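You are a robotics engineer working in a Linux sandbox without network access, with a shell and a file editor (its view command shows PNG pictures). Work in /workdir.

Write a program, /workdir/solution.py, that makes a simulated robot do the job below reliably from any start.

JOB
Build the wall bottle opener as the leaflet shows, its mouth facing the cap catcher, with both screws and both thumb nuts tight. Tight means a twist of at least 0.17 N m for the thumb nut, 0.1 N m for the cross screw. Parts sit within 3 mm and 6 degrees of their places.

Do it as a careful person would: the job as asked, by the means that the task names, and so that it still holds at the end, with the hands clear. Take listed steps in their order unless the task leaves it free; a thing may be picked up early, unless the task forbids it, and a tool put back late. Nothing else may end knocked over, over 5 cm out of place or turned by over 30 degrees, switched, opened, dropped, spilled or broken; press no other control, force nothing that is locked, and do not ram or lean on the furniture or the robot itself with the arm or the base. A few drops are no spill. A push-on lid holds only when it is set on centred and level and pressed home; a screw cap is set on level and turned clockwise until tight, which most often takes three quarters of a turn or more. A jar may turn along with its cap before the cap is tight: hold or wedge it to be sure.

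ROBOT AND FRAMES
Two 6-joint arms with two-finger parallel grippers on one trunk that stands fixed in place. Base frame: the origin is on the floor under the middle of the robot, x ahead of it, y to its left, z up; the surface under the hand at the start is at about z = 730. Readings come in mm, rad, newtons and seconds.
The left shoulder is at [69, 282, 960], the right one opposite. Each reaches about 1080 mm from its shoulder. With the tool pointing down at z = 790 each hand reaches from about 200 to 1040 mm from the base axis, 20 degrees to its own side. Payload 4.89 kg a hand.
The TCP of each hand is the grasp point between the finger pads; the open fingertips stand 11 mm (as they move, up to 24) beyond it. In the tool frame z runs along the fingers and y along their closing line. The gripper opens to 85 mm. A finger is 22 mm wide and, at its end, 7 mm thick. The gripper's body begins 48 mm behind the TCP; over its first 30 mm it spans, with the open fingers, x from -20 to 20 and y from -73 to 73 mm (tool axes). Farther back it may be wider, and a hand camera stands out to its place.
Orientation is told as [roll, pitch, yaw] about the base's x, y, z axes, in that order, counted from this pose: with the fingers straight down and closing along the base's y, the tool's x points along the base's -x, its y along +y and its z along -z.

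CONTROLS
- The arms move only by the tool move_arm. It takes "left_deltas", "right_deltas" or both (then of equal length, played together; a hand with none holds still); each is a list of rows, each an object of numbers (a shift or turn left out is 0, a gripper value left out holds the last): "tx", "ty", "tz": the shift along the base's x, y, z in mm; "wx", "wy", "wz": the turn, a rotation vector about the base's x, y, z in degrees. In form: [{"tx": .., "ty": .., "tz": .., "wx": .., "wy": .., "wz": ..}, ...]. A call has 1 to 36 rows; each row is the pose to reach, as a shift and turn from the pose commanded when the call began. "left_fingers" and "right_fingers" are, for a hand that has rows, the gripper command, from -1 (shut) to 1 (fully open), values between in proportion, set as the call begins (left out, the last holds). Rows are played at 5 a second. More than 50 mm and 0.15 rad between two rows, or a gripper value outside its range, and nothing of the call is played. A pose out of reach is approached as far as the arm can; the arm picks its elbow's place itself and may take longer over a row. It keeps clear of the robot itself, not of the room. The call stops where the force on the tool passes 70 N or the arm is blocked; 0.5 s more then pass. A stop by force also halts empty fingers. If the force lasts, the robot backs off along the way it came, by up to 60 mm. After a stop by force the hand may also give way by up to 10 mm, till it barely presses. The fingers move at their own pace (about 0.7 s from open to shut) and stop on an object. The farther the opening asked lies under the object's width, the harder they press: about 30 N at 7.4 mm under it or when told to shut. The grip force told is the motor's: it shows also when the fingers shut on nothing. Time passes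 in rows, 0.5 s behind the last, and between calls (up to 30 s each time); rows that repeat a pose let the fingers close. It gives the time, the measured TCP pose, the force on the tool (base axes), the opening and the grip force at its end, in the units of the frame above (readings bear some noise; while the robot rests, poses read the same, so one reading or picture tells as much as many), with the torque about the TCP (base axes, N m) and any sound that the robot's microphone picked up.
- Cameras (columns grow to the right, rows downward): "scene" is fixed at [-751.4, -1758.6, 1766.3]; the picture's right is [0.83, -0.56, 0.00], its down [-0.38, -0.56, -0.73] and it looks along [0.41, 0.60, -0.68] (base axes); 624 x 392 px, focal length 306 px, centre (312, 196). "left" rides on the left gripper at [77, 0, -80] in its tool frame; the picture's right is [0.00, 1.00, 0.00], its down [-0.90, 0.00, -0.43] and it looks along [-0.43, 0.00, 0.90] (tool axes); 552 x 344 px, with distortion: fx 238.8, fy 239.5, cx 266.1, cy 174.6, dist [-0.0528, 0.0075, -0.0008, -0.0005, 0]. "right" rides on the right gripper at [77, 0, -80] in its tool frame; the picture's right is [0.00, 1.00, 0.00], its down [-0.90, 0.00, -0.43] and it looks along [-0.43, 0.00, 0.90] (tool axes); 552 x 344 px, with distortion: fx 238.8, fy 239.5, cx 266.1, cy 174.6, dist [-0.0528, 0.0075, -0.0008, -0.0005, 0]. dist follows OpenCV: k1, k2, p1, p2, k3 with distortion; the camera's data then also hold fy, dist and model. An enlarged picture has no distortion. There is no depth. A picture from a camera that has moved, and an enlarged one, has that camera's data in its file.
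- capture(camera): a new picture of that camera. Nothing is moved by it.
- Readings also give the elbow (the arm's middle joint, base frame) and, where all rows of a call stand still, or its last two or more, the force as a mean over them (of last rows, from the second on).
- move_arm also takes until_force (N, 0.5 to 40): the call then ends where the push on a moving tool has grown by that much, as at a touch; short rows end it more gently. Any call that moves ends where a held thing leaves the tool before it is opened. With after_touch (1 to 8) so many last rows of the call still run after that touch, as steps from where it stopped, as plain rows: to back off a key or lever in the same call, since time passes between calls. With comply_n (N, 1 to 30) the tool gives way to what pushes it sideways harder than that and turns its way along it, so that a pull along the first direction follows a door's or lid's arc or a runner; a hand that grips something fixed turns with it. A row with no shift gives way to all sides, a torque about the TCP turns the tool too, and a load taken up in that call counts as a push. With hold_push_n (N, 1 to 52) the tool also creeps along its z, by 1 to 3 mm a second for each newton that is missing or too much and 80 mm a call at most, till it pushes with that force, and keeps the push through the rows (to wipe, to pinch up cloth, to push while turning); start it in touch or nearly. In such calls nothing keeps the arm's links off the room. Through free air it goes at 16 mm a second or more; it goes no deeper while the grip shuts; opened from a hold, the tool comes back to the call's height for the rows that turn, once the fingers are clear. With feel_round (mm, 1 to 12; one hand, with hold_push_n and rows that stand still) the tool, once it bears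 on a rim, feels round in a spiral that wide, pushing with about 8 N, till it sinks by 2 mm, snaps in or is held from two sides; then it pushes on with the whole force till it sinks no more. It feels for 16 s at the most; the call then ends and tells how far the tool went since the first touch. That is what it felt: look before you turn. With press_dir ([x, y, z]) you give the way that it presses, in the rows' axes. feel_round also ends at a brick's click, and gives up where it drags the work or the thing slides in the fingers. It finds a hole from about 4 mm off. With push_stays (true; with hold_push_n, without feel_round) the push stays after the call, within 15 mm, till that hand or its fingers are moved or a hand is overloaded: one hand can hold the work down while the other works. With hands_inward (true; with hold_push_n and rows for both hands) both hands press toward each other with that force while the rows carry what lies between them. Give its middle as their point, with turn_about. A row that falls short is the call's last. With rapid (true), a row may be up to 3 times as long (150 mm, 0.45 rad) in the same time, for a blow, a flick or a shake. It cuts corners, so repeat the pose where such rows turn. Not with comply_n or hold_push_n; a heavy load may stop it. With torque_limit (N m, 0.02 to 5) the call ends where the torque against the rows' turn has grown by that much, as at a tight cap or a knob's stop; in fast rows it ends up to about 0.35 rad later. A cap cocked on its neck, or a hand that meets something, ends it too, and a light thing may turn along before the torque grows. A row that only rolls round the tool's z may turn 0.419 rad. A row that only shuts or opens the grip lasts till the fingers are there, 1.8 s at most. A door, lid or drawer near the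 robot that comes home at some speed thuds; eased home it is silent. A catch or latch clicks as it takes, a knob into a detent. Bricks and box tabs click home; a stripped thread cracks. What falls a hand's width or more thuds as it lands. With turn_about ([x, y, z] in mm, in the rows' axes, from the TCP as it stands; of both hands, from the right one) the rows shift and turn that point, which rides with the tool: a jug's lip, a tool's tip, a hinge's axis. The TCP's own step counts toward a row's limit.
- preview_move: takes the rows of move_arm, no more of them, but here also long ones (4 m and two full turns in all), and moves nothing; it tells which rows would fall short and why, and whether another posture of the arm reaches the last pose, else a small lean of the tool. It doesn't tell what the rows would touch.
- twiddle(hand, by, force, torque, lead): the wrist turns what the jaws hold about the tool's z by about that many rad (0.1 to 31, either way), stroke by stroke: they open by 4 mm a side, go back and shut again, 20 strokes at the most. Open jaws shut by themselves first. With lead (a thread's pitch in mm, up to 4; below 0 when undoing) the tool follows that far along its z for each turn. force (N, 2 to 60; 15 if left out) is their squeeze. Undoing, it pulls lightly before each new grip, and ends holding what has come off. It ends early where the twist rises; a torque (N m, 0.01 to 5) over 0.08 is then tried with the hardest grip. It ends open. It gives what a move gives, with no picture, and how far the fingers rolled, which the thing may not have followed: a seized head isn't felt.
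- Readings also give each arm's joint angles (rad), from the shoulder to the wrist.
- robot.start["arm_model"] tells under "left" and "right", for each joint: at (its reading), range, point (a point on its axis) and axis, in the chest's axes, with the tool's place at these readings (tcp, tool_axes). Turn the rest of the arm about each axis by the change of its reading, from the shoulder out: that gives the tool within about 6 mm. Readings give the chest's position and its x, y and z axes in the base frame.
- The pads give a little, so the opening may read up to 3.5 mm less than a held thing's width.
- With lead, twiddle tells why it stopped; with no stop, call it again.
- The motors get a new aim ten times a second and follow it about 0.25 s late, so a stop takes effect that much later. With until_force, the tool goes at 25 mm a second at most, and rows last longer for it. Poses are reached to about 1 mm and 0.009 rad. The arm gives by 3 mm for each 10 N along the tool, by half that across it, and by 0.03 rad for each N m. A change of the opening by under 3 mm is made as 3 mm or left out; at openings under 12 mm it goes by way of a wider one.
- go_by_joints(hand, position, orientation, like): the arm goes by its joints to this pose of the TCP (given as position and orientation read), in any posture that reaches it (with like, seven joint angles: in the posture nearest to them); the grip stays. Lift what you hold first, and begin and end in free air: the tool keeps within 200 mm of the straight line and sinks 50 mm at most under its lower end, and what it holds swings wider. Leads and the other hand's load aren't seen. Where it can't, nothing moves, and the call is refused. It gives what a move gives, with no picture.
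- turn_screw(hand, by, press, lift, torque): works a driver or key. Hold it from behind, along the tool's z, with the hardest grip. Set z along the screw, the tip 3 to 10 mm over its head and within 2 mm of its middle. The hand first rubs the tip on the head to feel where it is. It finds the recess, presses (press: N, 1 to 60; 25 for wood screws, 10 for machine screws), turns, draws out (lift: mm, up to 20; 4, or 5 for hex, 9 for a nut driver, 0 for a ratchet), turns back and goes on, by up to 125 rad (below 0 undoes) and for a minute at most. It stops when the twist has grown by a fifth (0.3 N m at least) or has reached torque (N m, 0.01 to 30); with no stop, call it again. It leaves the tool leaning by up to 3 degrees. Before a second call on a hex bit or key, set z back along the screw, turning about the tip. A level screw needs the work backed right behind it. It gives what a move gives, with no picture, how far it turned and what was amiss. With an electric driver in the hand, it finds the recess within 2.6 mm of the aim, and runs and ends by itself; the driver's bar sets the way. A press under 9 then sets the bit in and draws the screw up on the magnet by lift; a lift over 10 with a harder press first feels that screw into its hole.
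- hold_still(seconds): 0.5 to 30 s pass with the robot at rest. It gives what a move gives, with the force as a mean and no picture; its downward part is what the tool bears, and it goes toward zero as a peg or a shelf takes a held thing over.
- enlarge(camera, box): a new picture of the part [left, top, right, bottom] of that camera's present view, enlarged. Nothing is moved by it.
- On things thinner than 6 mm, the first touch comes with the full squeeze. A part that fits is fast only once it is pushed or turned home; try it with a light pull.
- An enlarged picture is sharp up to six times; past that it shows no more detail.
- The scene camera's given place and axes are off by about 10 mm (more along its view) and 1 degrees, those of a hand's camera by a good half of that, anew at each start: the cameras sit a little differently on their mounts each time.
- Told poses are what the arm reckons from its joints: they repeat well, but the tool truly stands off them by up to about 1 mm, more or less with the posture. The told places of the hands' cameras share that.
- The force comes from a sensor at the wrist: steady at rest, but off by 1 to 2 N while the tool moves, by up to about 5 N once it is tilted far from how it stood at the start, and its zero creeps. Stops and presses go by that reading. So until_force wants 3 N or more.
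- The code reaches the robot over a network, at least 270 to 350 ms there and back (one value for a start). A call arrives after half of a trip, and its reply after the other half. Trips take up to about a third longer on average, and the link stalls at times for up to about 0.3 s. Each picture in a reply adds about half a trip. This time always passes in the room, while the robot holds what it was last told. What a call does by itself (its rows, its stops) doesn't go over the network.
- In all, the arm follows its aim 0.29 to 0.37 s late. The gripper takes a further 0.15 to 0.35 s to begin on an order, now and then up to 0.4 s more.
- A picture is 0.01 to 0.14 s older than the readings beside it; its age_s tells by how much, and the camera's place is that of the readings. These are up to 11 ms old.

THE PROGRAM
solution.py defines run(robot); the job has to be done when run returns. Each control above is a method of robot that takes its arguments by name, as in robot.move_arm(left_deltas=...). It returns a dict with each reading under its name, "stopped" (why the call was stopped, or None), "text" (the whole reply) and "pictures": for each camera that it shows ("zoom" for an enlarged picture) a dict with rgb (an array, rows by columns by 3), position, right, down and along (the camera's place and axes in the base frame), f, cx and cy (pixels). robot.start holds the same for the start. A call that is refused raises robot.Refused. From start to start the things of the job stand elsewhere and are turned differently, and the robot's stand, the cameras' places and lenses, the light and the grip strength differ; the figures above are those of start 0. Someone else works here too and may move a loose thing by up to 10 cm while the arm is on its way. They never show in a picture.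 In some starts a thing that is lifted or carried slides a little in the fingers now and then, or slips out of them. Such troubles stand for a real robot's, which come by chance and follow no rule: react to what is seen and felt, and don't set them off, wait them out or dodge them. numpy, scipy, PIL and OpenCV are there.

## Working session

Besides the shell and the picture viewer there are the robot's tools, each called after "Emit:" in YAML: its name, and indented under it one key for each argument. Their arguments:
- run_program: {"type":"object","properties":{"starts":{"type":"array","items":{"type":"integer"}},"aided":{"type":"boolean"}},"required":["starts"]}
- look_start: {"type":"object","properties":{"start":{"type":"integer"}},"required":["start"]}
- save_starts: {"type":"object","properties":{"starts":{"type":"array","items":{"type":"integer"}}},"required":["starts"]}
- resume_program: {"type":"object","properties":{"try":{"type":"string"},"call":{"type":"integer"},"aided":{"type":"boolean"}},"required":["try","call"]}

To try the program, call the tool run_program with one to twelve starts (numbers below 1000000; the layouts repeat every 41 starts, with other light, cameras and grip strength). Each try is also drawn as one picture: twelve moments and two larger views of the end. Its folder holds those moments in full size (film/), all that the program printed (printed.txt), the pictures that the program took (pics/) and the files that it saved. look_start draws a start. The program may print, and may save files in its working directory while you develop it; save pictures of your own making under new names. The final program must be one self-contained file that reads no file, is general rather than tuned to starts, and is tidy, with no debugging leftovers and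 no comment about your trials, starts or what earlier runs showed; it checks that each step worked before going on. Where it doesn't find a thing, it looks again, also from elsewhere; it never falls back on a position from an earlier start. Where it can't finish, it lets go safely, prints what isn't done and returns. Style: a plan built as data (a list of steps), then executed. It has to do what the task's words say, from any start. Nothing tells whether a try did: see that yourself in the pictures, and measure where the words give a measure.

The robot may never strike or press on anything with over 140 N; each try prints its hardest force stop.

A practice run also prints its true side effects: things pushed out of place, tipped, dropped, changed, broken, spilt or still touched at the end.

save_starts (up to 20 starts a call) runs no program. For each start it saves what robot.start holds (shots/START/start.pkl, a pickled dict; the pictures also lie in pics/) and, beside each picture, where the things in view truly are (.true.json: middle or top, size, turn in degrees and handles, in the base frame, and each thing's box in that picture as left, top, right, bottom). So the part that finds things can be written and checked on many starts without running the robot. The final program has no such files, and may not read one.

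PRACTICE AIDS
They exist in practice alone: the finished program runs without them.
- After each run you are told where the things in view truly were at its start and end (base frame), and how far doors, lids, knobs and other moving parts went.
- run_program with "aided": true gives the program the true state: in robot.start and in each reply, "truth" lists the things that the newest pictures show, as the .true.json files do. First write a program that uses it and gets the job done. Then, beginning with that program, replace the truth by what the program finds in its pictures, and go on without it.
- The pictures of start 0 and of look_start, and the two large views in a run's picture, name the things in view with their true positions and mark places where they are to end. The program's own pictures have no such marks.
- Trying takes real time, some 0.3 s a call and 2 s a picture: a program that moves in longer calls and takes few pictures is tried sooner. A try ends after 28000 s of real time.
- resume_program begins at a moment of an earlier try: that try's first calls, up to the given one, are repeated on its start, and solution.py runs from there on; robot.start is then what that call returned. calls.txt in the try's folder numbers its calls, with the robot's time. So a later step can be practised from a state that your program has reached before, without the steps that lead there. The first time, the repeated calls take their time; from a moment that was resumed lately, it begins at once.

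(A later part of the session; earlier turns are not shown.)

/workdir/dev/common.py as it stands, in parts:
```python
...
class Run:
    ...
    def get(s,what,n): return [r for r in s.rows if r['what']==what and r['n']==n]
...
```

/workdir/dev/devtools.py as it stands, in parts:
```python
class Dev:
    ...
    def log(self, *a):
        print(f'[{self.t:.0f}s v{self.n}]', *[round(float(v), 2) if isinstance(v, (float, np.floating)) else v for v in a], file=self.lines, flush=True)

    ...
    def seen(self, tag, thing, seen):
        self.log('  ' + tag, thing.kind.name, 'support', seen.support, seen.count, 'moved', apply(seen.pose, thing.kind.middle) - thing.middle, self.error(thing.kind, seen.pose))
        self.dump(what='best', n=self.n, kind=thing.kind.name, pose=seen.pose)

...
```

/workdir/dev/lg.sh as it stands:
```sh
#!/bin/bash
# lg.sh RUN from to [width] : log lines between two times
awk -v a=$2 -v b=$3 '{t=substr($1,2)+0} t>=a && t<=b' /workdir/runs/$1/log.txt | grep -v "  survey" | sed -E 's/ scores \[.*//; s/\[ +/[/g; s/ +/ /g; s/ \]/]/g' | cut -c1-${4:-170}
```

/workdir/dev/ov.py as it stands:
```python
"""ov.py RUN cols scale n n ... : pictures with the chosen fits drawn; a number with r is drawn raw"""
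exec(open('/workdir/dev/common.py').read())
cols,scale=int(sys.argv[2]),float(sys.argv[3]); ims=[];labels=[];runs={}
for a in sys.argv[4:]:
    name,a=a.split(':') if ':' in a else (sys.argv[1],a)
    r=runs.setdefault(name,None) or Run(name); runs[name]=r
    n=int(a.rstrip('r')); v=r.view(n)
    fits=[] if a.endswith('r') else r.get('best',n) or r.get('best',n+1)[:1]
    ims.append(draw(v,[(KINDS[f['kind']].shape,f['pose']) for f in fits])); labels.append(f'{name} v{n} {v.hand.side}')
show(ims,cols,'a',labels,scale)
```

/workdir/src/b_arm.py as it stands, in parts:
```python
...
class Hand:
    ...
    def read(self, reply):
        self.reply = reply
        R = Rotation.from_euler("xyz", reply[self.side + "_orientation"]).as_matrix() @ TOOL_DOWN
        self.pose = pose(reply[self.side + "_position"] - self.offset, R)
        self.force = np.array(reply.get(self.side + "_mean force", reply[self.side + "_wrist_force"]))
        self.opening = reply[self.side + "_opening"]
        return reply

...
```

View /workdir/pics/a.png

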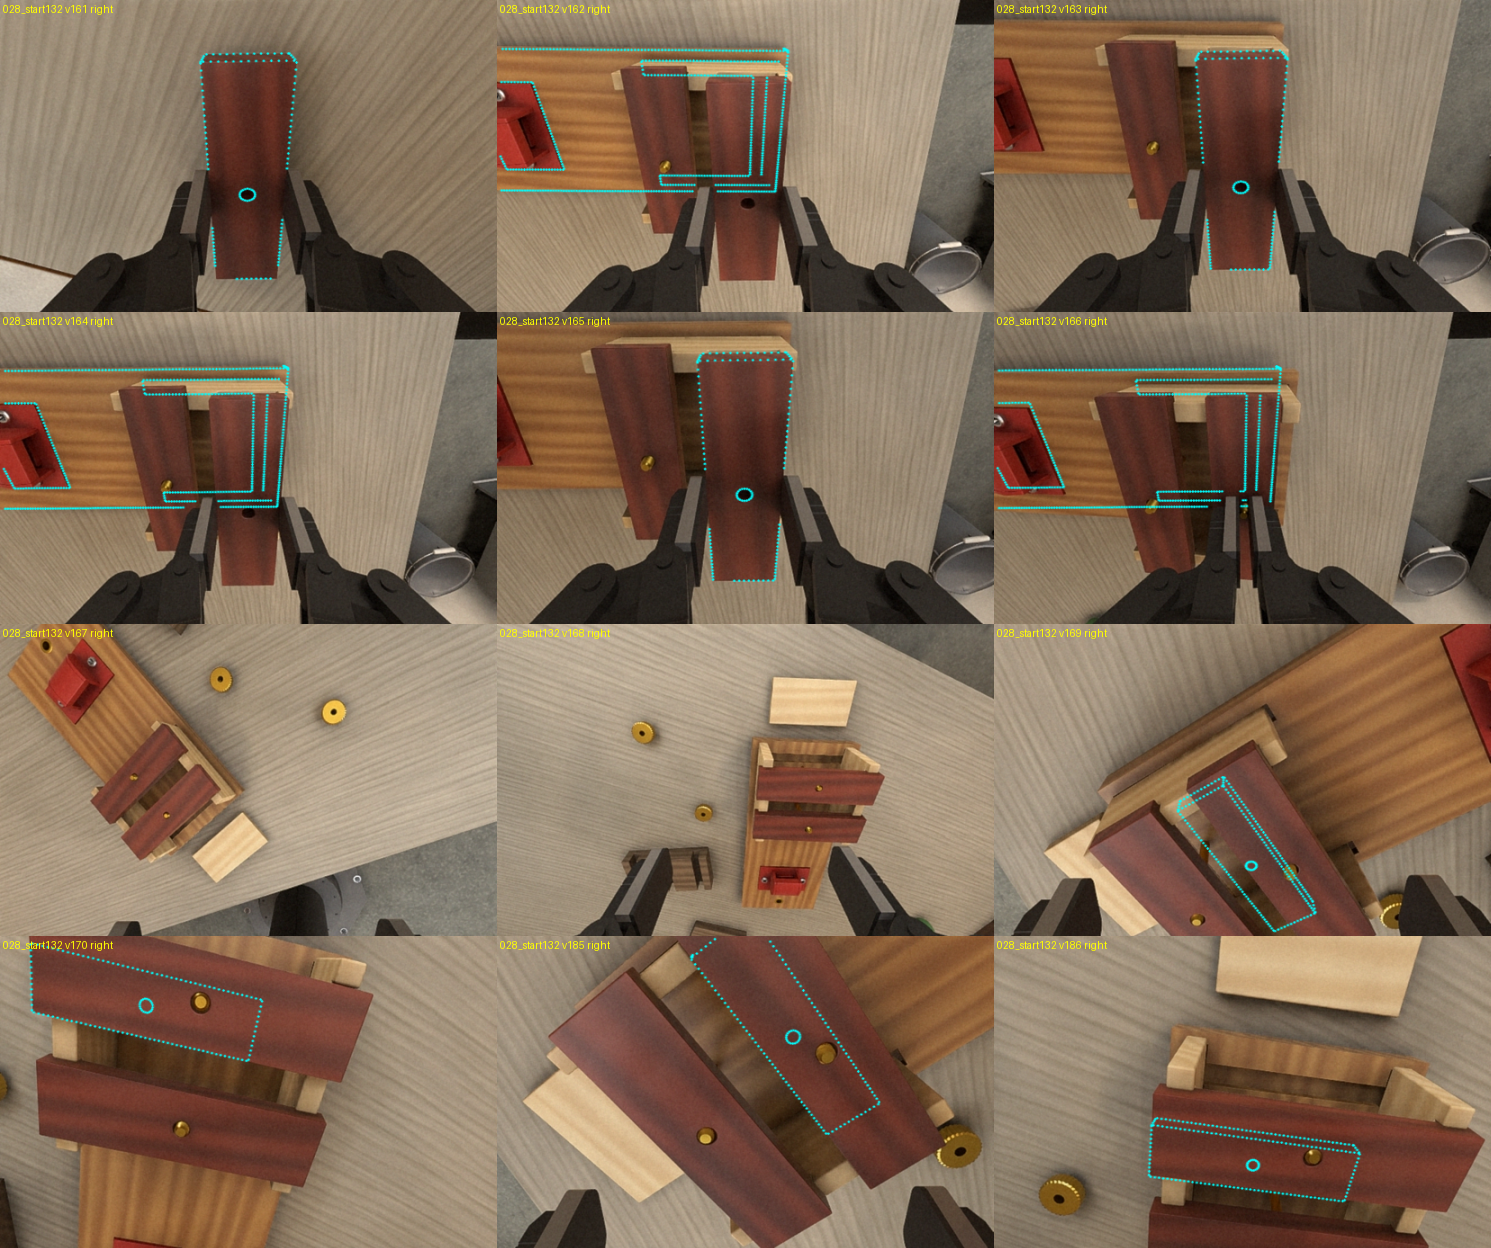

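```bash
cd /workdir; for r in 025 026 027 028; do echo $r screw grasps $(cat runs/${r}_*/log.txt | grep -c "grasp screw ") missed $(cat runs/${r}_*/log.txt | grep -c "missed the screw'") slat missed $(cat runs/${r}_*/log.txt | grep -c "missed the slat'"); done; for s in 130 131 136 138 139 140; do echo == $s; grep -B4 "SETBACK.*missed" runs/028_start$s/log.txt | sed -E 's/ scores \[.*//; s/\[ +/[/g; s/ +/ /g; s/ \]/]/g; s/Setback.*//' | cut -c1-140 | grep -v STEP; done
```

```text
025 screw grasps 63 missed 10 slat missed 0
026 screw grasps 50 missed 2 slat missed 1
027 screw grasps 64 missed 1 slat missed 0
028 screw grasps 52 missed 7 slat missed 4
== 130
[197s v38] recognised screw left support 0.76 fill 0.6 at [611. 126. 734.] 
[197s v38] leg screw left grip 3 stop at [495. -215. 732.] lean 0
[200s v39] last look screw support 0.8 243 moved [-0.1 -0.2 0.01] 
[208s v39] grasp screw left opening 0.0 of 10.9 force [-1.06 -0.44 0.1]
[209s v39] SETBACK 
== 131
[1241s v157] recognised slat right support 0.97 fill 0.9 at [849. -443. 736.] 
[1241s v157] leg slat right grip 0 last lean 0
[1244s v158] last look slat support 0.99 163 moved [0.26 -0.03 0.03] 
[1253s v158] grasp slat right opening 0.0 of 34 force [0.22 0.53 1.11]
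[1255s v158] SETBACK 
== 136
[1096s v133] recognised slat right support 0.83 fill 0.88 at [839. -297. 736.] 
[1096s v133] leg slat right grip 1 last lean 0
[1100s v134] last look slat support 0.98 163 moved [-0.2 -0.09 0.06] 
[1109s v134] grasp slat right opening 0.0 of 34 force [0.67 -0.2 0.68]
[1110s v134] SETBACK 
== 138
[349s v57] recognised screw left support 0.77 fill 0.65 at [960. 198. 734.] 
[349s v57] leg screw left grip 30 stop at [635. 195. 732.] lean 29
[353s v58] last look screw support 0.79 208 moved [-0.57 -0.73 0.02] 
[362s v58] grasp screw left opening 4.2 of 15.7 force [-0.22 -0.96 2.88]
[364s v58] SETBACK 
== 139
[176s v35] recognised screw right support 0.53 fill 0.53 at [938. -11. 734.] 
[176s v35] leg screw right grip 33 stop at [555. 195. 732.] lean 29
[180s v36] last look screw support 0.71 207 moved [-0.25 0.18 0.] 
[188s v36] grasp screw right opening 4.0 of 15.7 force [-1.58 -0.87 2.85]
[190s v36] SETBACK 
--
[354s v56] recognised screw left support 0.72 fill 0.62 at [908. 294. 734.] 
[354s v56] leg screw left grip 34 stop at [555. 195. 732.] lean 30
[359s v57] last look screw support 0.8 119 moved [0.46 -0.27 -0.01] 
[368s v57] grasp screw left opening 4.0 of 15.7 force [2.01 -0.23 4.54]
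[369s v57] SETBACK 
--
[382s v59] recognised screw left support 0.65 fill 0.59 at [914. 297. 734.] 
[382s v59] leg screw left grip 28 stop at [555. 195. 732.] lean 14
[388s v60] last look screw support 0.75 208 moved [0.49 0.15 0.] 
[396s v60] grasp screw left opening 4.0 of 15.7 force [-1.53 -0.01 3.81]
[398s v60] SETBACK 
== 140
[534s v86] recognised screw right support 0.79 fill 0.56 at [561. -139. 734.] 
[534s v86] leg screw right grip 1 last lean 60
[538s v87] last look screw support 0.71 206 moved [1.74 -1.41 0.] 
[546s v87] grasp screw right opening 0.0 of 10.9 force [3.32 -2.47 -1.64]
[548s v87] SETBACK 
--
[576s v93] recognised screw right support 0.82 fill 0.65 at [543. -98. 734.] 
[576s v93] leg screw right grip 1 last lean 60
[582s v94] last look screw support 0.6 206 moved [0.18 -1.87 -0.] 
[589s v94] grasp screw right opening 0.0 of 10.9 force [4.42 -1.15 -0.7]
[590s v94] SETBACK 
```

```bash
cd /workdir; for s in 130 131 136 140; do echo == $s; grep -A4 "SETBACK.*missed" runs/028_start$s/log.txt | grep recognised | sed -E 's/ scores \[.*//; s/\[ +/[/g; s/ +/ /g; s/ \]/]/g; s/Setback.*//' | cut -c1-140 ; done; dev/lg.sh 028_start140 98 520 150 | grep -v "  load\| load \| board backboard"
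```

```text
== 130
[219s v41] recognised screw left support 0.02 fill -0.96 at [611. 126. 734.] 
[234s v45] recognised screw left support 0.8 fill 0.64 at [541. 192. 734.] 
== 131
[1268s v160] recognised slat right support 0.98 fill 0.82 at [775. -473. 736.] 
== 136
[1122s v136] recognised slat right support 0.93 fill 0.89 at [903. -349. 736.] 
== 140
[557s v89] recognised screw right support 0.02 fill -1.0 at [563. -141. 734.] 
[576s v93] recognised screw right support 0.82 fill 0.65 at [543. -98. 734.] 
[599s v96] recognised screw right support 0.67 fill 0.57 at [553. -79. 734.] 
[108s v24] recognised opener left support 0.96 fill 0.78 at [1018. 207. 746.] 
[108s v24] leg opener left grip 21 stop at [530. 50. 765.] lean 30
[113s v25] last look opener support 0.57 197 moved [0.39 -0.99 0.25] 
[123s v25] grasp opener left opening 52.1 of 52 force [0.05 1.2 1.32]
[125s v25] weight opener [-0.02 -0.01 3.2]
[150s v28] recognised opener left support 0.9 fill 0.84 at [522. 57. 746.] 
[150s v28] leg opener right grip 1 last lean 0
[161s v29] last look opener support 0.82 242 moved [0.99 0.98 0.27] 
[169s v29] grasp opener right opening 42.0 of 42.0 force [0.02 -0.26 0.97]
[172s v29] weight opener [0.18 -0.42 2.78]
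[190s v35] press_in opener 3.0 0 highest 2.09 at [0.11 -0.99 1.21] force [-1.5 2.6 4.9]
[199s v36] press_in opener 3.0 0 highest 2.09 at [0.71 -1.08 1.09] force [0.5 0.5 -0.8]
[207s v39] press_in opener 3.0 1 highest 3.02 at [-0.72 0.38 2.19] force [0.1 -0.4 -1.4]
[216s v40] press_in opener 3.0 1 highest 2.19 at [-0.37 -0.25 1.58] force [0.4 0.4 -1.5]
[228s v43] press_in opener 3.0 2 highest 2.19 at [0.56 -0.39 1.9] force [-4. -3. 7.]
[236s v44] press_in opener 3.0 2 highest 2.32 at [0.64 -0.5 1.94] force [0.4 0.2 -0.8]
[245s v46] press_in opener 3.0 3 highest 3.76 at [0.44 0.22 3.64] force [0.2 -0.1 -1.5]
[253s v47] press_in opener 3.0 3 highest 2.23 at [-0.09 0.27 2.03] force [0.4 0.5 -1.5]
[265s v50] press_in opener 3.0 4 highest 2.29 at [0.86 1.38 1.8] force [-0.4 -0.7 3.5]
[274s v51] press_in opener 3.0 4 highest 2.34 at [1.05 1.32 1.74] force [-0.4 -0.8 -1.3]
[284s v53] press_in opener 3.0 5 highest 3.67 at [0.37 0.32 3.45] force [0.1 -0.2 -1.5]
[292s v54] press_in opener 3.0 5 highest 2.28 at [0.47 0.01 1.99] force [-0.3 -0.1 -0.9]
[304s v56] press_in opener 3.0 6 highest 4.79 at [-1.54 2.03 4.33] force [0.6 2.9 9.]
[312s v56] press_in opener 3.0 6 highest 4.77 at [-1.45 1.7 4.23] force [-0.5 -0.4 -0.1]
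[320s v58] press_in opener 3.0 7 highest 3.27 at [-0.17 -0.14 3.23] force [0.2 -0.1 -1.2]
[328s v58] press_in opener 3.0 7 highest 3.43 at [-0.26 0.12 3.07] force [-0.1 -0.7 -1.1]
[339s v61] press_in opener 3.0 8 highest 2.37 at [-1.77 -1.14 2.04] force [-4.9 2.1 6.7]
[348s v62] press_in opener 3.0 8 highest 2.0 at [-1.73 -1.94 1.67] force [0.6 -0.3 -0.7]
[356s v64] press_in opener 3.0 9 highest 4.0 at [0.1 0.15 3.67] force [0.2 -0.3 -1.]
[364s v65] press_in opener 3.0 9 highest 2.67 at [-0.31 0.52 2.09] force [0.7 -0.2 -1.]
[366s v65] SETBACK Setback('the opener would not go in') press_in:2069 < seat_part:2151
[366s v65] STEP seat the opener in its pocket cpu 41
[393s v67] recognised opener left support 0.95 fill 0.86 at [540. 39. 746.] 
[393s v67] leg opener right grip 1 last lean 0
[405s v68] last look opener support 0.86 242 moved [0.89 0.98 0.23] 
[413s v68] grasp opener right opening 42.0 of 42.0 force [-0.27 -0.59 1.1]
[415s v68] weight opener [-0.28 -0.19 2.61]
[433s v74] press_in opener 3.0 0 highest 4.01 at [-1.37 -1.24 2.51] force [-3.4 1.8 3.8]
[442s v75] press_in opener 3.0 0 highest 3.71 at [-1.31 -1.53 2.2] force [-0.2 0.3 -0.7]
[451s v77] press_in opener 3.0 1 highest 4.9 at [0.07 0.11 4.77] force [-0.2 0. -0.5]
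[459s v78] press_in opener 3.0 1 highest 1.99 at [0.03 -0.1 1.72] force [-0.7 0. -1.3]
[480s v80] confirm opener support 0.77 391 off [0.3 0.76 1.17] [-0.16 -0.31 0.05] 
[480s v80] STEP set the first screw in its hole cpu 49
[489s v82] recognised screw left support 0.74 fill 0.64 at [856. 208. 734.] 
[489s v82] leg screw left grip 3 stop at [555. -135. 732.] lean 0
[493s v83] last look screw support 0.79 241 moved [-0.3 -0.08 0.02] 
[502s v83] grasp screw left opening 10.8 of 10.9 force [0.11 0.13 0.93]
[505s v83] weight screw [0.01 -0.5 0.64]
```

```bash
cd /workdir; grep lens runs/028_start140/log.txt; dev/lg.sh 028_start140 150 240 150; grep -n STEP runs/028_start140/log.txt | tail -9
```

```text
[56s v16] lens right 0.95 1 [-7.02  0.25 -3.78] [ 0.13  0.29 -0.03] [0.   0.   1.53]
[80s v20] lens left 0.98 2 [ 1.24 -8.41 -7.99] [-0.33  0.6  -0.73] [ 1.08  0.08 -0.3 ]
[150s v28] recognised opener left support 0.9 fill 0.84 at [522. 57. 746.] 
[150s v28] leg opener right grip 1 last lean 0
[161s v29] last look opener support 0.82 242 moved [0.99 0.98 0.27] 
[169s v29] grasp opener right opening 42.0 of 42.0 force [0.02 -0.26 0.97]
[172s v29] weight opener [0.18 -0.42 2.78]
[173s v30] load opener support 0.84 157 slid [-0.15 -0.05 0.15] [-0.06 2.57 -0.01] 
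[178s v31] board backboard support 1.0 138 moved [0.32 0.7 -0.1] 
[178s v32] load opener support 0.78 156 slid [0.13 -0. 0.01] [-0.07 -0.36 -0.14] 
[183s v33] board backboard support 1.0 174 moved [0.13 0.19 -0.34] 
[183s v34] load opener support 0.85 156 slid [0.08 -0.07 0.02] [-0.03 0.09 0.02] 
[190s v35] load opener support 0.79 123 slid [0.68 0.13 0.19] [0.41 1.84 0.18] 
[190s v35] press_in opener 3.0 0 highest 2.09 at [0.11 -0.99 1.21] force [-1.5 2.6 4.9]
[199s v36] load opener support 0.76 123 slid [0.05 0.05 -0.09] [0.02 0.21 -0.05] 
[199s v36] press_in opener 3.0 0 highest 2.09 at [0.71 -1.08 1.09] force [0.5 0.5 -0.8]
[202s v37] board backboard support 1.0 161 moved [-1.28 1.47 0.25] 
[202s v38] load opener support 0.73 156 slid [-0.65 -0.01 -0.21] [0.17 -1.66 0.13] 
[207s v39] load opener support 0.83 122 slid [-0.22 0.08 -0.24] [0.06 -0.81 -0.01] 
[207s v39] press_in opener 3.0 1 highest 3.02 at [-0.72 0.38 2.19] force [0.1 -0.4 -1.4]
[216s v40] load opener support 0.8 123 slid [0.08 0.07 -0.22] [-0.05 0.15 -0.09] 
[216s v40] press_in opener 3.0 1 highest 2.19 at [-0.37 -0.25 1.58] force [0.4 0.4 -1.5]
[221s v41] board backboard support 0.99 174 moved [-0.24 0.85 -0.32] 
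[221s v42] load opener support 0.78 156 slid [0.31 -0.05 -0.02] [0.13 0.47 0.15] 
[228s v43] load opener support 0.81 124 slid [-0.1 0.08 -0.24] [0.01 -0.31 -0.2] 
[228s v43] press_in opener 3.0 2 highest 2.19 at [0.56 -0.39 1.9] force [-4. -3. 7.]
[236s v44] load opener support 0.82 124 slid [0.01 -0.02 -0.12] [0.12 0.29 0.02] 
[236s v44] press_in opener 3.0 2 highest 2.32 at [0.64 -0.5 1.94] force [0.4 0.2 -0.8]
[239s v45] board backboard support 1.0 161 moved [-0.13 0.44 0.11] 
[239s v46] load opener support 0.77 156 slid [0.25 -0.08 0.11] [-0.02 0.63 0.17] 
212:[1382s v164] STEP stand the first side panel in its groove cpu 99
234:[1476s v179] STEP stand the second side panel in its groove cpu 108
249:[1541s v190] STEP stand the bottom panel in its groove cpu 116
257:[1567s v194] STEP stand the bottom panel in its groove cpu 119
312:[1807s v224] STEP stand the bottom panel in its groove cpu 139
356:[1994s v252] STEP lay the first slat over its stud cpu 152
372:[2057s v263] STEP lay the second slat over its stud cpu 155
388:[2117s v274] STEP run the first thumb nut tight cpu 159
405:[2322s v284] STEP run the second thumb nut tight cpu 166
```

```bash
cd /workdir; cat > /tmp/st.py <<'EOF'
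import re,glob,numpy as np
def nums(s): return [float(x) for x in re.findall(r'-?\d+\.?\d*(?:e-?\d+)?',s)]
rows=[]
for f in sorted(glob.glob('runs/02[4-8]_*/log.txt')):
    L=open(f).read().split('\n')
    off={l.split()[3]:nums(l)[-1] for l in L if ' lens ' in l}
    hand=None; seq=[]; conf=None; sl=[]; sd=[]
    for l in L:
        if ' grasp opener' in l: hand=l.split()[4]
        if 'press_in opener' in l:
            n=nums(l.split('highest')[1]); seq.append((n[0],n[3]))
        if 'confirm opener' in l: conf=nums(l.split('off')[1])[2]
        if 'lower slat' in l: sl.append(nums(l.split(' at')[1])[2])
    if seq: print(f[5:17].ljust(13),hand[0],'off %.1f'%off[hand],'conf',conf,' '.join('%.1f'%h for h,z in seq[-9:]),'| z %.1f'%seq[-1][1], '| slat',sl[-1:] )
EOF
python3 /tmp/st.py
```

```text
024_start103  l off 0.4 conf 1.63 0.9 | z 0.8 | slat []
024_start110  l off -0.2 conf 1.65 1.2 | z 1.1 | slat [0.08]
024_start46/  l off -1.6 conf 1.85 1.7 | z 1.2 | slat [-0.55]
024_start50/  l off -1.3 conf 2.33 1.4 | z 1.1 | slat [0.0]
024_start55/  r off 1.8 conf 1.35 1.2 | z 0.9 | slat [-0.38]
024_start61/  r off 2.0 conf 1.41 1.7 | z 1.0 | slat [-0.59]
024_start66/  l off 0.0 conf 2.43 1.4 | z 0.8 | slat [-2.55]
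024_start67/  l off 0.5 conf 1.16 1.1 | z 0.8 | slat [-0.24]
024_start73/  r off 1.4 conf 1.74 1.2 | z 0.8 | slat [-1.03]
024_start75/  l off -0.2 conf 1.09 1.9 | z 1.7 | slat [-0.91]
024_start84/  r off -0.8 conf 1.38 0.9 | z 0.7 | slat []
024_start94/  l off -0.8 conf 1.13 1.4 | z 0.9 | slat [-0.5]
025_start100  l off -0.1 conf 1.67 0.7 | z 0.6 | slat [-0.51]
025_start103  l off 0.5 conf 1.08 1.5 | z 1.2 | slat [0.18]
025_start105  l off -0.3 conf 1.22 1.4 | z 1.2 | slat [0.94]
025_start112  r off 0.1 conf 1.39 1.0 | z 0.7 | slat []
025_start121  l off 1.4 conf 0.99 1.1 | z 0.9 | slat []
025_start55/  r off -0.3 conf 1.32 1.7 | z 1.3 | slat [-0.13]
025_start66/  l off -0.9 conf 1.92 2.0 2.3 3.7 2.0 | z 1.7 | slat [0.18]
025_start83/  l off 0.2 conf 1.51 1.9 | z 1.5 | slat [-0.17]
025_start84/  r off -1.3 conf 1.76 1.2 | z 0.8 | slat [-0.1]
025_start86/  r off -1.0 conf 1.5 0.1 | z -1.1 | slat [-0.17]
025_start94/  l off 0.5 conf 1.5 1.5 | z 1.1 | slat [0.29]
025_start98/  l off -0.4 conf 0.71 1.2 | z 0.8 | slat [-0.09]
026_start101  r off 0.6 conf 0.96 3.7 3.9 5.0 2.4 3.6 3.4 1.8 2.3 1.8 | z 1.3 | slat [0.87]
026_start104  l off 0.1 conf 0.75 1.3 | z 0.9 | slat [-0.94]
026_start106  l off 0.2 conf 1.06 1.3 | z 0.9 | slat [-0.12]
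026_start109  l off 0.5 conf 0.94 2.2 1.6 | z 0.9 | slat [-0.54]
026_start85/  l off 0.2 conf 0.78 2.5 0.9 | z 0.6 | slat [-0.44]
026_start88/  r off -0.3 conf 0.45 1.1 | z 0.6 | slat [-0.9]
026_start89/  l off -0.2 conf 0.95 1.6 | z 1.0 | slat [-0.42]
026_start90/  l off -1.4 conf 1.05 1.9 | z 1.3 | slat [0.16]
026_start92/  l off -0.2 conf 0.69 1.7 | z 1.3 | slat [1.17]
026_start93/  l off 0.5 conf 0.47 1.0 | z 0.7 | slat [-0.01]
026_start95/  l off 0.1 conf 1.18 1.8 | z 0.3 | slat [1.38]
026_start97/  l off -0.4 conf 0.83 0.8 | z 0.5 | slat [-0.07]
027_start102  r off -0.8 conf 1.01 1.8 | z 1.3 | slat [-0.16]
027_start108  l off 0.5 conf 1.2 1.9 | z 0.9 | slat [-0.48]
027_start111  l off 1.1 conf 1.31 1.1 | z 1.0 | slat [-0.14]
027_start113  l off 1.5 conf 1.03 1.4 | z 0.9 | slat [-0.17]
027_start115  l off 1.1 conf 0.98 1.4 | z 0.9 | slat [-0.28]
027_start117  l off 0.6 conf 0.72 1.3 | z 0.9 | slat [1.12]
027_start118  l off 0.2 conf 1.6 0.9 | z 0.6 | slat [0.01]
027_start119  r off -0.3 conf 0.91 1.5 1.9 | z 1.2 | slat [1.15]
027_start120  l off -2.0 conf 0.85 1.2 | z 1.0 | slat [-0.27]
027_start122  l off -0.6 conf 1.01 0.7 | z 0.7 | slat [0.23]
027_start88/  r off -0.5 conf 0.5 1.3 | z 0.9 | slat [-0.62]
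027_start99/  r off 0.3 conf 1.21 2.0 | z 1.6 | slat [-0.5]
028_start130  l off 1.1 conf 1.16 5.7 5.5 2.9 1.8 | z 1.5 | slat [-0.05]
028_start131  l off 1.1 conf 1.15 1.2 | z 0.9 | slat [-0.18]
028_start132  l off 0.1 conf 0.93 4.1 2.5 4.0 1.1 | z 0.9 | slat [16.49]
028_start133  l off 0.2 conf 1.38 2.0 1.8 | z 1.4 | slat [-0.44]
028_start134  l off -0.1 conf 1.57 1.9 | z 0.2 | slat [-0.76]
028_start135  l off 1.0 conf 1.04 1.7 | z 1.3 | slat [-0.23]
028_start136  l off -0.2 conf 1.05 1.5 | z 0.8 | slat [-0.47]
028_start137  r off 0.0 conf 0.86 1.6 | z 1.2 | slat [-0.7]
028_start138  l off 0.7 conf 1.1 1.9 | z 1.6 | slat [-0.8]
028_start139  l off 0.7 conf 1.29 1.9 | z 0.7 | slat [-0.17]
028_start140  r off 1.5 conf 1.17 3.4 2.4 2.0 4.0 2.7 4.0 3.7 4.9 2.0 | z 1.7 | slat [-0.24]
028_start141  l off 0.7 conf 1.33 1.0 | z 0.8 | slat [-0.16]
```

```bash
cd /workdir; cat > /tmp/tr.py <<'EOF'
import pickle,glob,collections
for run in ('027_start111','027_start113'):
    f=open(f'runs/{run}/data.pkl','rb'); seen=collections.OrderedDict()
    while True:
        try: d=pickle.load(f)
        except EOFError: break
        for t in d.get('truth') or []:
            if t['name'] in('cast opener','cross screw'): seen[(t['name'],t['centre'][2],tuple(t['size']))]=seen.get((t['name'],t['centre'][2],tuple(t['size'])),0)+1
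    print([ (k,v) for k,v in seen.items() if v>3])
EOF
python3 /tmp/tr.py; python3 dev/ov.py 028_start140 2 1.4 79 80
```

```text
[(('cast opener', 746.0, (52.0, 80.0, 33.0)), 25), (('cross screw', 734.0, (11.0, 11.0, 15.0)), 84), (('cast opener', 763.0, (52.0, 80.0, 33.0)), 200), (('cross screw', 830.0, (11.0, 11.0, 15.0)), 4), (('cross screw', 754.0, (11.0, 11.0, 15.0)), 40), (('cross screw', 751.0, (11.0, 11.0, 15.0)), 4), (('cross screw', 749.0, (11.0, 11.0, 15.0)), 4), (('cross screw', 748.0, (11.0, 11.0, 15.0)), 136), (('cross screw', 752.0, (11.0, 11.0, 15.0)), 4), (('cross screw', 750.0, (11.0, 11.0, 15.0)), 4)]
[(('cast opener', 746.0, (52.0, 80.0, 33.0)), 25), (('cross screw', 734.0, (11.0, 11.0, 15.0)), 92), (('cast opener', 763.0, (52.0, 80.0, 33.0)), 178), (('cross screw', 830.0, (11.0, 11.0, 15.0)), 4), (('cross screw', 754.0, (11.0, 11.0, 15.0)), 58), (('cross screw', 751.0, (11.0, 11.0, 15.0)), 4), (('cross screw', 749.0, (11.0, 11.0, 15.0)), 4), (('cross screw', 748.0, (11.0, 11.0, 15.0)), 232), (('cross screw', 752.0, (11.0, 11.0, 15.0)), 4), (('cross screw', 750.0, (11.0, 11.0, 15.0)), 12)]
```

View /workdir/pics/a.png

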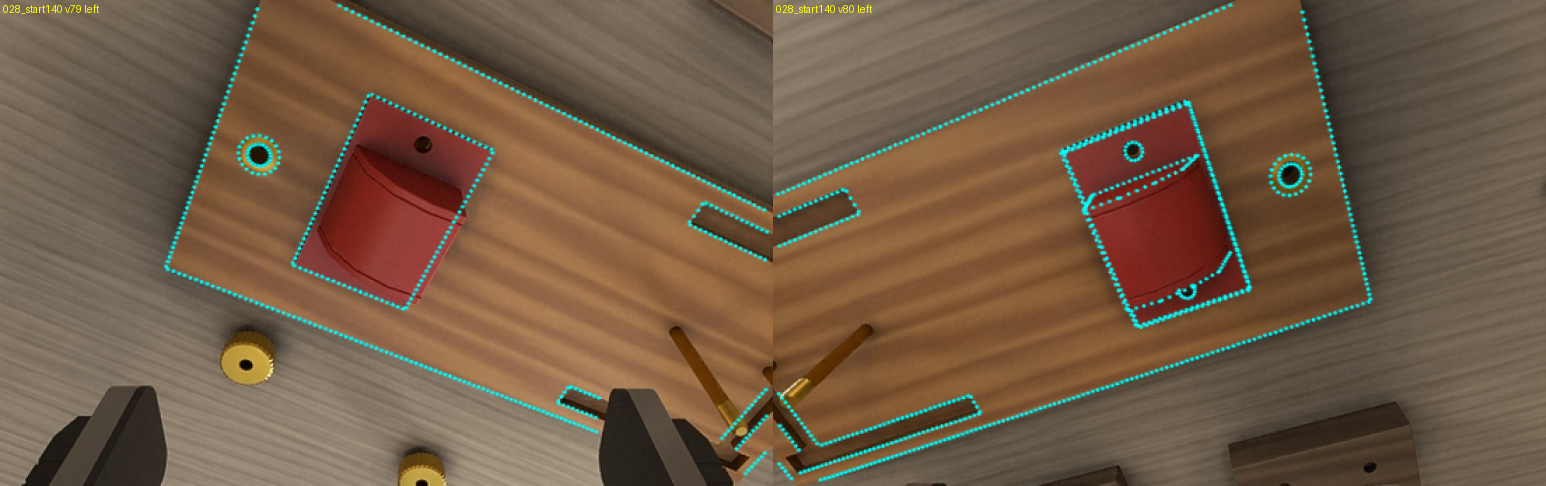

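```bash
cd /workdir; dev/lg.sh 028_start140 1541 1700 150; echo ...; dev/lg.sh 028_start140 1700 1995 150 | grep -v " load \| board backboard"
```

```text
[1541s v190] board backboard support 0.84 962 moved [-0.25 -0.95 0.26] 
[1541s v190] confirm side panel support 0.89 399 off [-0.04 0.1 -0.67] [0.07 -0.33 0.19] 
[1541s v190] STEP stand the bottom panel in its groove cpu 116
[1552s v192] recognised bottom panel right support 0.91 fill 0.74 at [740. -364. 762.] 
[1552s v192] leg bottom panel right grip 15 last lean 0
[1555s v193] last look bottom panel support 0.56 82 moved [-0.28 -0.86 -0.] 
[1564s v193] grasp bottom panel right opening 10.1 of 10 force [-0.18 -0.98 0.66]
[1566s v193] weight bottom panel [0.01 0.72 1.05]
[1567s v194] load bottom panel support 0.84 70 slid [-1.64 -0.44 -5.44] [-1.03 0.2 -0.05] 
[1567s v194] SETBACK Setback('the bottom panel sits badly in the fingers') pick:2106 < seat_part:2148
[1567s v194] STEP stand the bottom panel in its groove cpu 119
[1597s v196] recognised bottom panel left support 0.99 fill 0.7 at [539. 39. 754.] 
[1597s v196] leg bottom panel right grip 0 last lean 0
[1609s v197] last look bottom panel support 0.57 82 moved [0.05 -0.97 0.01] 
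[1616s v197] grasp bottom panel right opening 10.1 of 10 force [-0.24 -0.63 0.92]
[1618s v197] weight bottom panel [-0.16 -0.17 0.69]
[1620s v198] load bottom panel support 0.73 55 slid [0.01 -0.1 0.27] [0.02 -0.49 -0.19] 
[1626s v199] board backboard support 0.9 524 moved [0.09 -0.2 0.13] 
[1626s v200] load bottom panel support 0.74 98 slid [-2.11 -0.39 -4.58] [-0.74 2.66 -0.05] 
[1629s v201] board backboard support 0.77 532 moved [-0.14 0.22 -0.06] 
[1629s v202] load bottom panel support 0.85 86 slid [0.65 -0.01 -0.57] [-0.05 -2.37 0.16] 
[1636s v203] load bottom panel support 0.82 57 slid [0.52 -0.05 4.56] [0.38 -6.36 -0.92] 
[1636s v203] press_in bottom panel 50.0 0 highest -1.43 at [-0.29 2.42 33.17] force [-0.5 -1. 0.3]
[1639s v204] board backboard support 0.65 417 moved [0.49 -0.44 0.15] 
[1639s v205] load bottom panel support 0.84 57 slid [-0.09 0.02 0.1] [0.05 -0.15 -0.1] 
[1644s v205] press_in bottom panel 6.0 0 highest 6.97 at [0.44 -0.69 6.82] force [-0.9 -0.9 2.1]
[1652s v205] press_in bottom panel 6.0 0 highest 5.49 at [0.19 0.03 5.26] force [-0.1 -0.7 0.8]
[1656s v206] board backboard support 0.5 427 moved [-1.17 -0.79 0.17] 
[1656s v207] load bottom panel support 0.84 55 slid [0.64 -0.04 -2.54] [-0.1 2.73 0.08] 
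[1662s v207] press_in bottom panel 6.0 1 highest 9.61 at [-0.06 -0.23 9.36] force [-0.8 -0.7 1.3]
[1670s v207] press_in bottom panel 6.0 1 highest 8.22 at [0.06 -0.15 7.97] force [-1.4 -0.2 1.6]
[1673s v208] board backboard support 0.63 372 moved [2.48 1. -0.64] 
[1673s v209] load bottom panel support 0.91 55 slid [-0.01 0.08 -0.21] [-0.05 0.26 0.22] 
[1680s v209] press_in bottom panel 6.0 2 highest 9.33 at [0.29 0.27 9.21] force [-0.9 -1. 0.7]
[1688s v209] press_in bottom panel 6.0 2 highest 6.17 at [-0.01 1.07 5.97] force [-0.3 -0.5 0.4]
[1690s v210] board backboard support 0.56 366 moved [2.62 0.59 0.21] 
[1690s v211] load bottom panel support 0.8 55 slid [-0.07 0.08 -0.5] [-0.01 0.82 0.06] 
[1697s v211] press_in bottom panel 6.0 3 highest 8.23 at [0.31 -0.09 7.93] force [-1.3 -0.5 0.7]
...
[1705s v211] press_in bottom panel 6.0 3 highest 6.88 at [-0.05 -0.15 6.68] force [-1.2 -0.4 1.3]
[1715s v213] press_in bottom panel 6.0 4 highest 9.37 at [0.27 -0.58 8.74] force [-3.5 -1.6 1.]
[1723s v213] press_in bottom panel 6.0 4 highest 7.54 at [0.33 0.02 7.23] force [0.1 0.3 0.3]
[1732s v215] press_in bottom panel 6.0 5 highest 7.2 at [-0.34 -0.49 7.06] force [-1.6 -0.3 1.]
[1740s v215] press_in bottom panel 6.0 5 highest 6.2 at [0.82 -0.35 6.04] force [-0.2 -0.4 0.6]
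[1750s v217] press_in bottom panel 6.0 6 highest 6.02 at [-0.59 0.9 5.69] force [-0.2 -0.5 1.4]
[1758s v218] press_in bottom panel 6.0 6 highest 4.96 at [0.11 -5.75 2.94] force [-0.8 -1. 1.7]
[1765s v220] press_in bottom panel 6.0 7 highest 10.72 at [-0.16 -0.9 10.47] force [-1.3 -0.9 2.8]
[1773s v220] press_in bottom panel 6.0 7 highest 7.21 at [0.23 -0.12 7.14] force [0.1 -1. 1.6]
[1781s v222] press_in bottom panel 6.0 8 highest 11.01 at [-0.63 -0.4 10.8] force [-0.9 -0.8 1.8]
[1789s v222] press_in bottom panel 6.0 8 highest 8.19 at [0.08 0.17 8.17] force [-1. 0. 1.1]
[1798s v224] press_in bottom panel 6.0 9 highest 10.49 at [-0.3 0.2 10.14] force [-1.9 -0.6 1.3]
[1806s v224] press_in bottom panel 6.0 9 highest 7.99 at [0.26 1.41 7.61] force [-0.3 -0.8 1.8]
[1807s v224] SETBACK Setback('the bottom panel would not go in') press_in:2069 < seat_part:2151
[1807s v224] STEP stand the bottom panel in its groove cpu 139
[1837s v226] recognised bottom panel left support 0.96 fill 0.7 at [544. 45. 754.] 
[1837s v226] leg bottom panel right grip 15 last lean 0
[1848s v227] last look bottom panel support 0.41 82 moved [-0.5 -0.49 0.01] 
[1855s v227] grasp bottom panel right opening 10.1 of 10 force [-0.57 -0.93 1.36]
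[1857s v227] weight bottom panel [0.03 -0.04 0.88]
[1875s v233] press_in bottom panel 50.0 0 highest -1.29 at [0.71 0.01 38.55] force [-0.5 -1.1 1.1]
[1883s v235] press_in bottom panel 6.0 0 highest 5.52 at [-0.37 -0.18 5.3] force [0.2 0.8 2.2]
[1892s v236] press_in bottom panel 6.0 0 highest 3.64 at [-0.67 -3.06 2.8] force [0. 0.5 1.9]
[1902s v238] press_in bottom panel 6.0 1 highest 4.58 at [-0.62 -0.25 4.34] force [-0.6 -0.6 2.6]
[1910s v239] press_in bottom panel 6.0 1 highest 4.44 at [-0.37 -1.35 2.68] force [-0.2 -0.7 1.9]
[1920s v241] press_in bottom panel 6.0 2 highest 5.15 at [0.11 -0.36 5.01] force [0.1 0. 1.6]
[1928s v241] press_in bottom panel 6.0 2 highest 3.5 at [-0.03 -0.2 3.26] force [-0.2 -0.1 1.1]
[1935s v243] press_in bottom panel 6.0 3 highest 4.14 at [-0.46 -0.36 4.07] force [0.4 -0.2 1.8]
[1943s v244] press_in bottom panel 6.0 3 highest 3.38 at [0. -0.2 2.27] force [-0.1 -0.1 1.9]
[1954s v246] press_in bottom panel 6.0 4 highest 4.11 at [-0.1 0.03 3.97] force [0.3 -0.9 2.2]
[1962s v247] press_in bottom panel 6.0 4 highest 3.26 at [-0.16 -0.1 2.37] force [-0.2 -0.6 2.4]
[1971s v249] press_in bottom panel 6.0 5 highest 3.59 at [-0.09 -0.16 3.56] force [0. 0.3 2.3]
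[1979s v250] press_in bottom panel 6.0 5 highest 2.29 at [-0.03 -0.47 2.16] force [-0.8 -0.4 1.4]
[1994s v252] confirm bottom panel support 0.99 175 off [0.46 -0.06 -0.41] [-0.51 0.13 -0.3] 
[1994s v252] STEP lay the first slat over its stud cpu 152
```

```bash
cd /workdir; python3 dev/ov.py 028_start140 3 0.9 193 194 198 200 202 203 205 209 228 233 235 250
```

```text
(no output)
```

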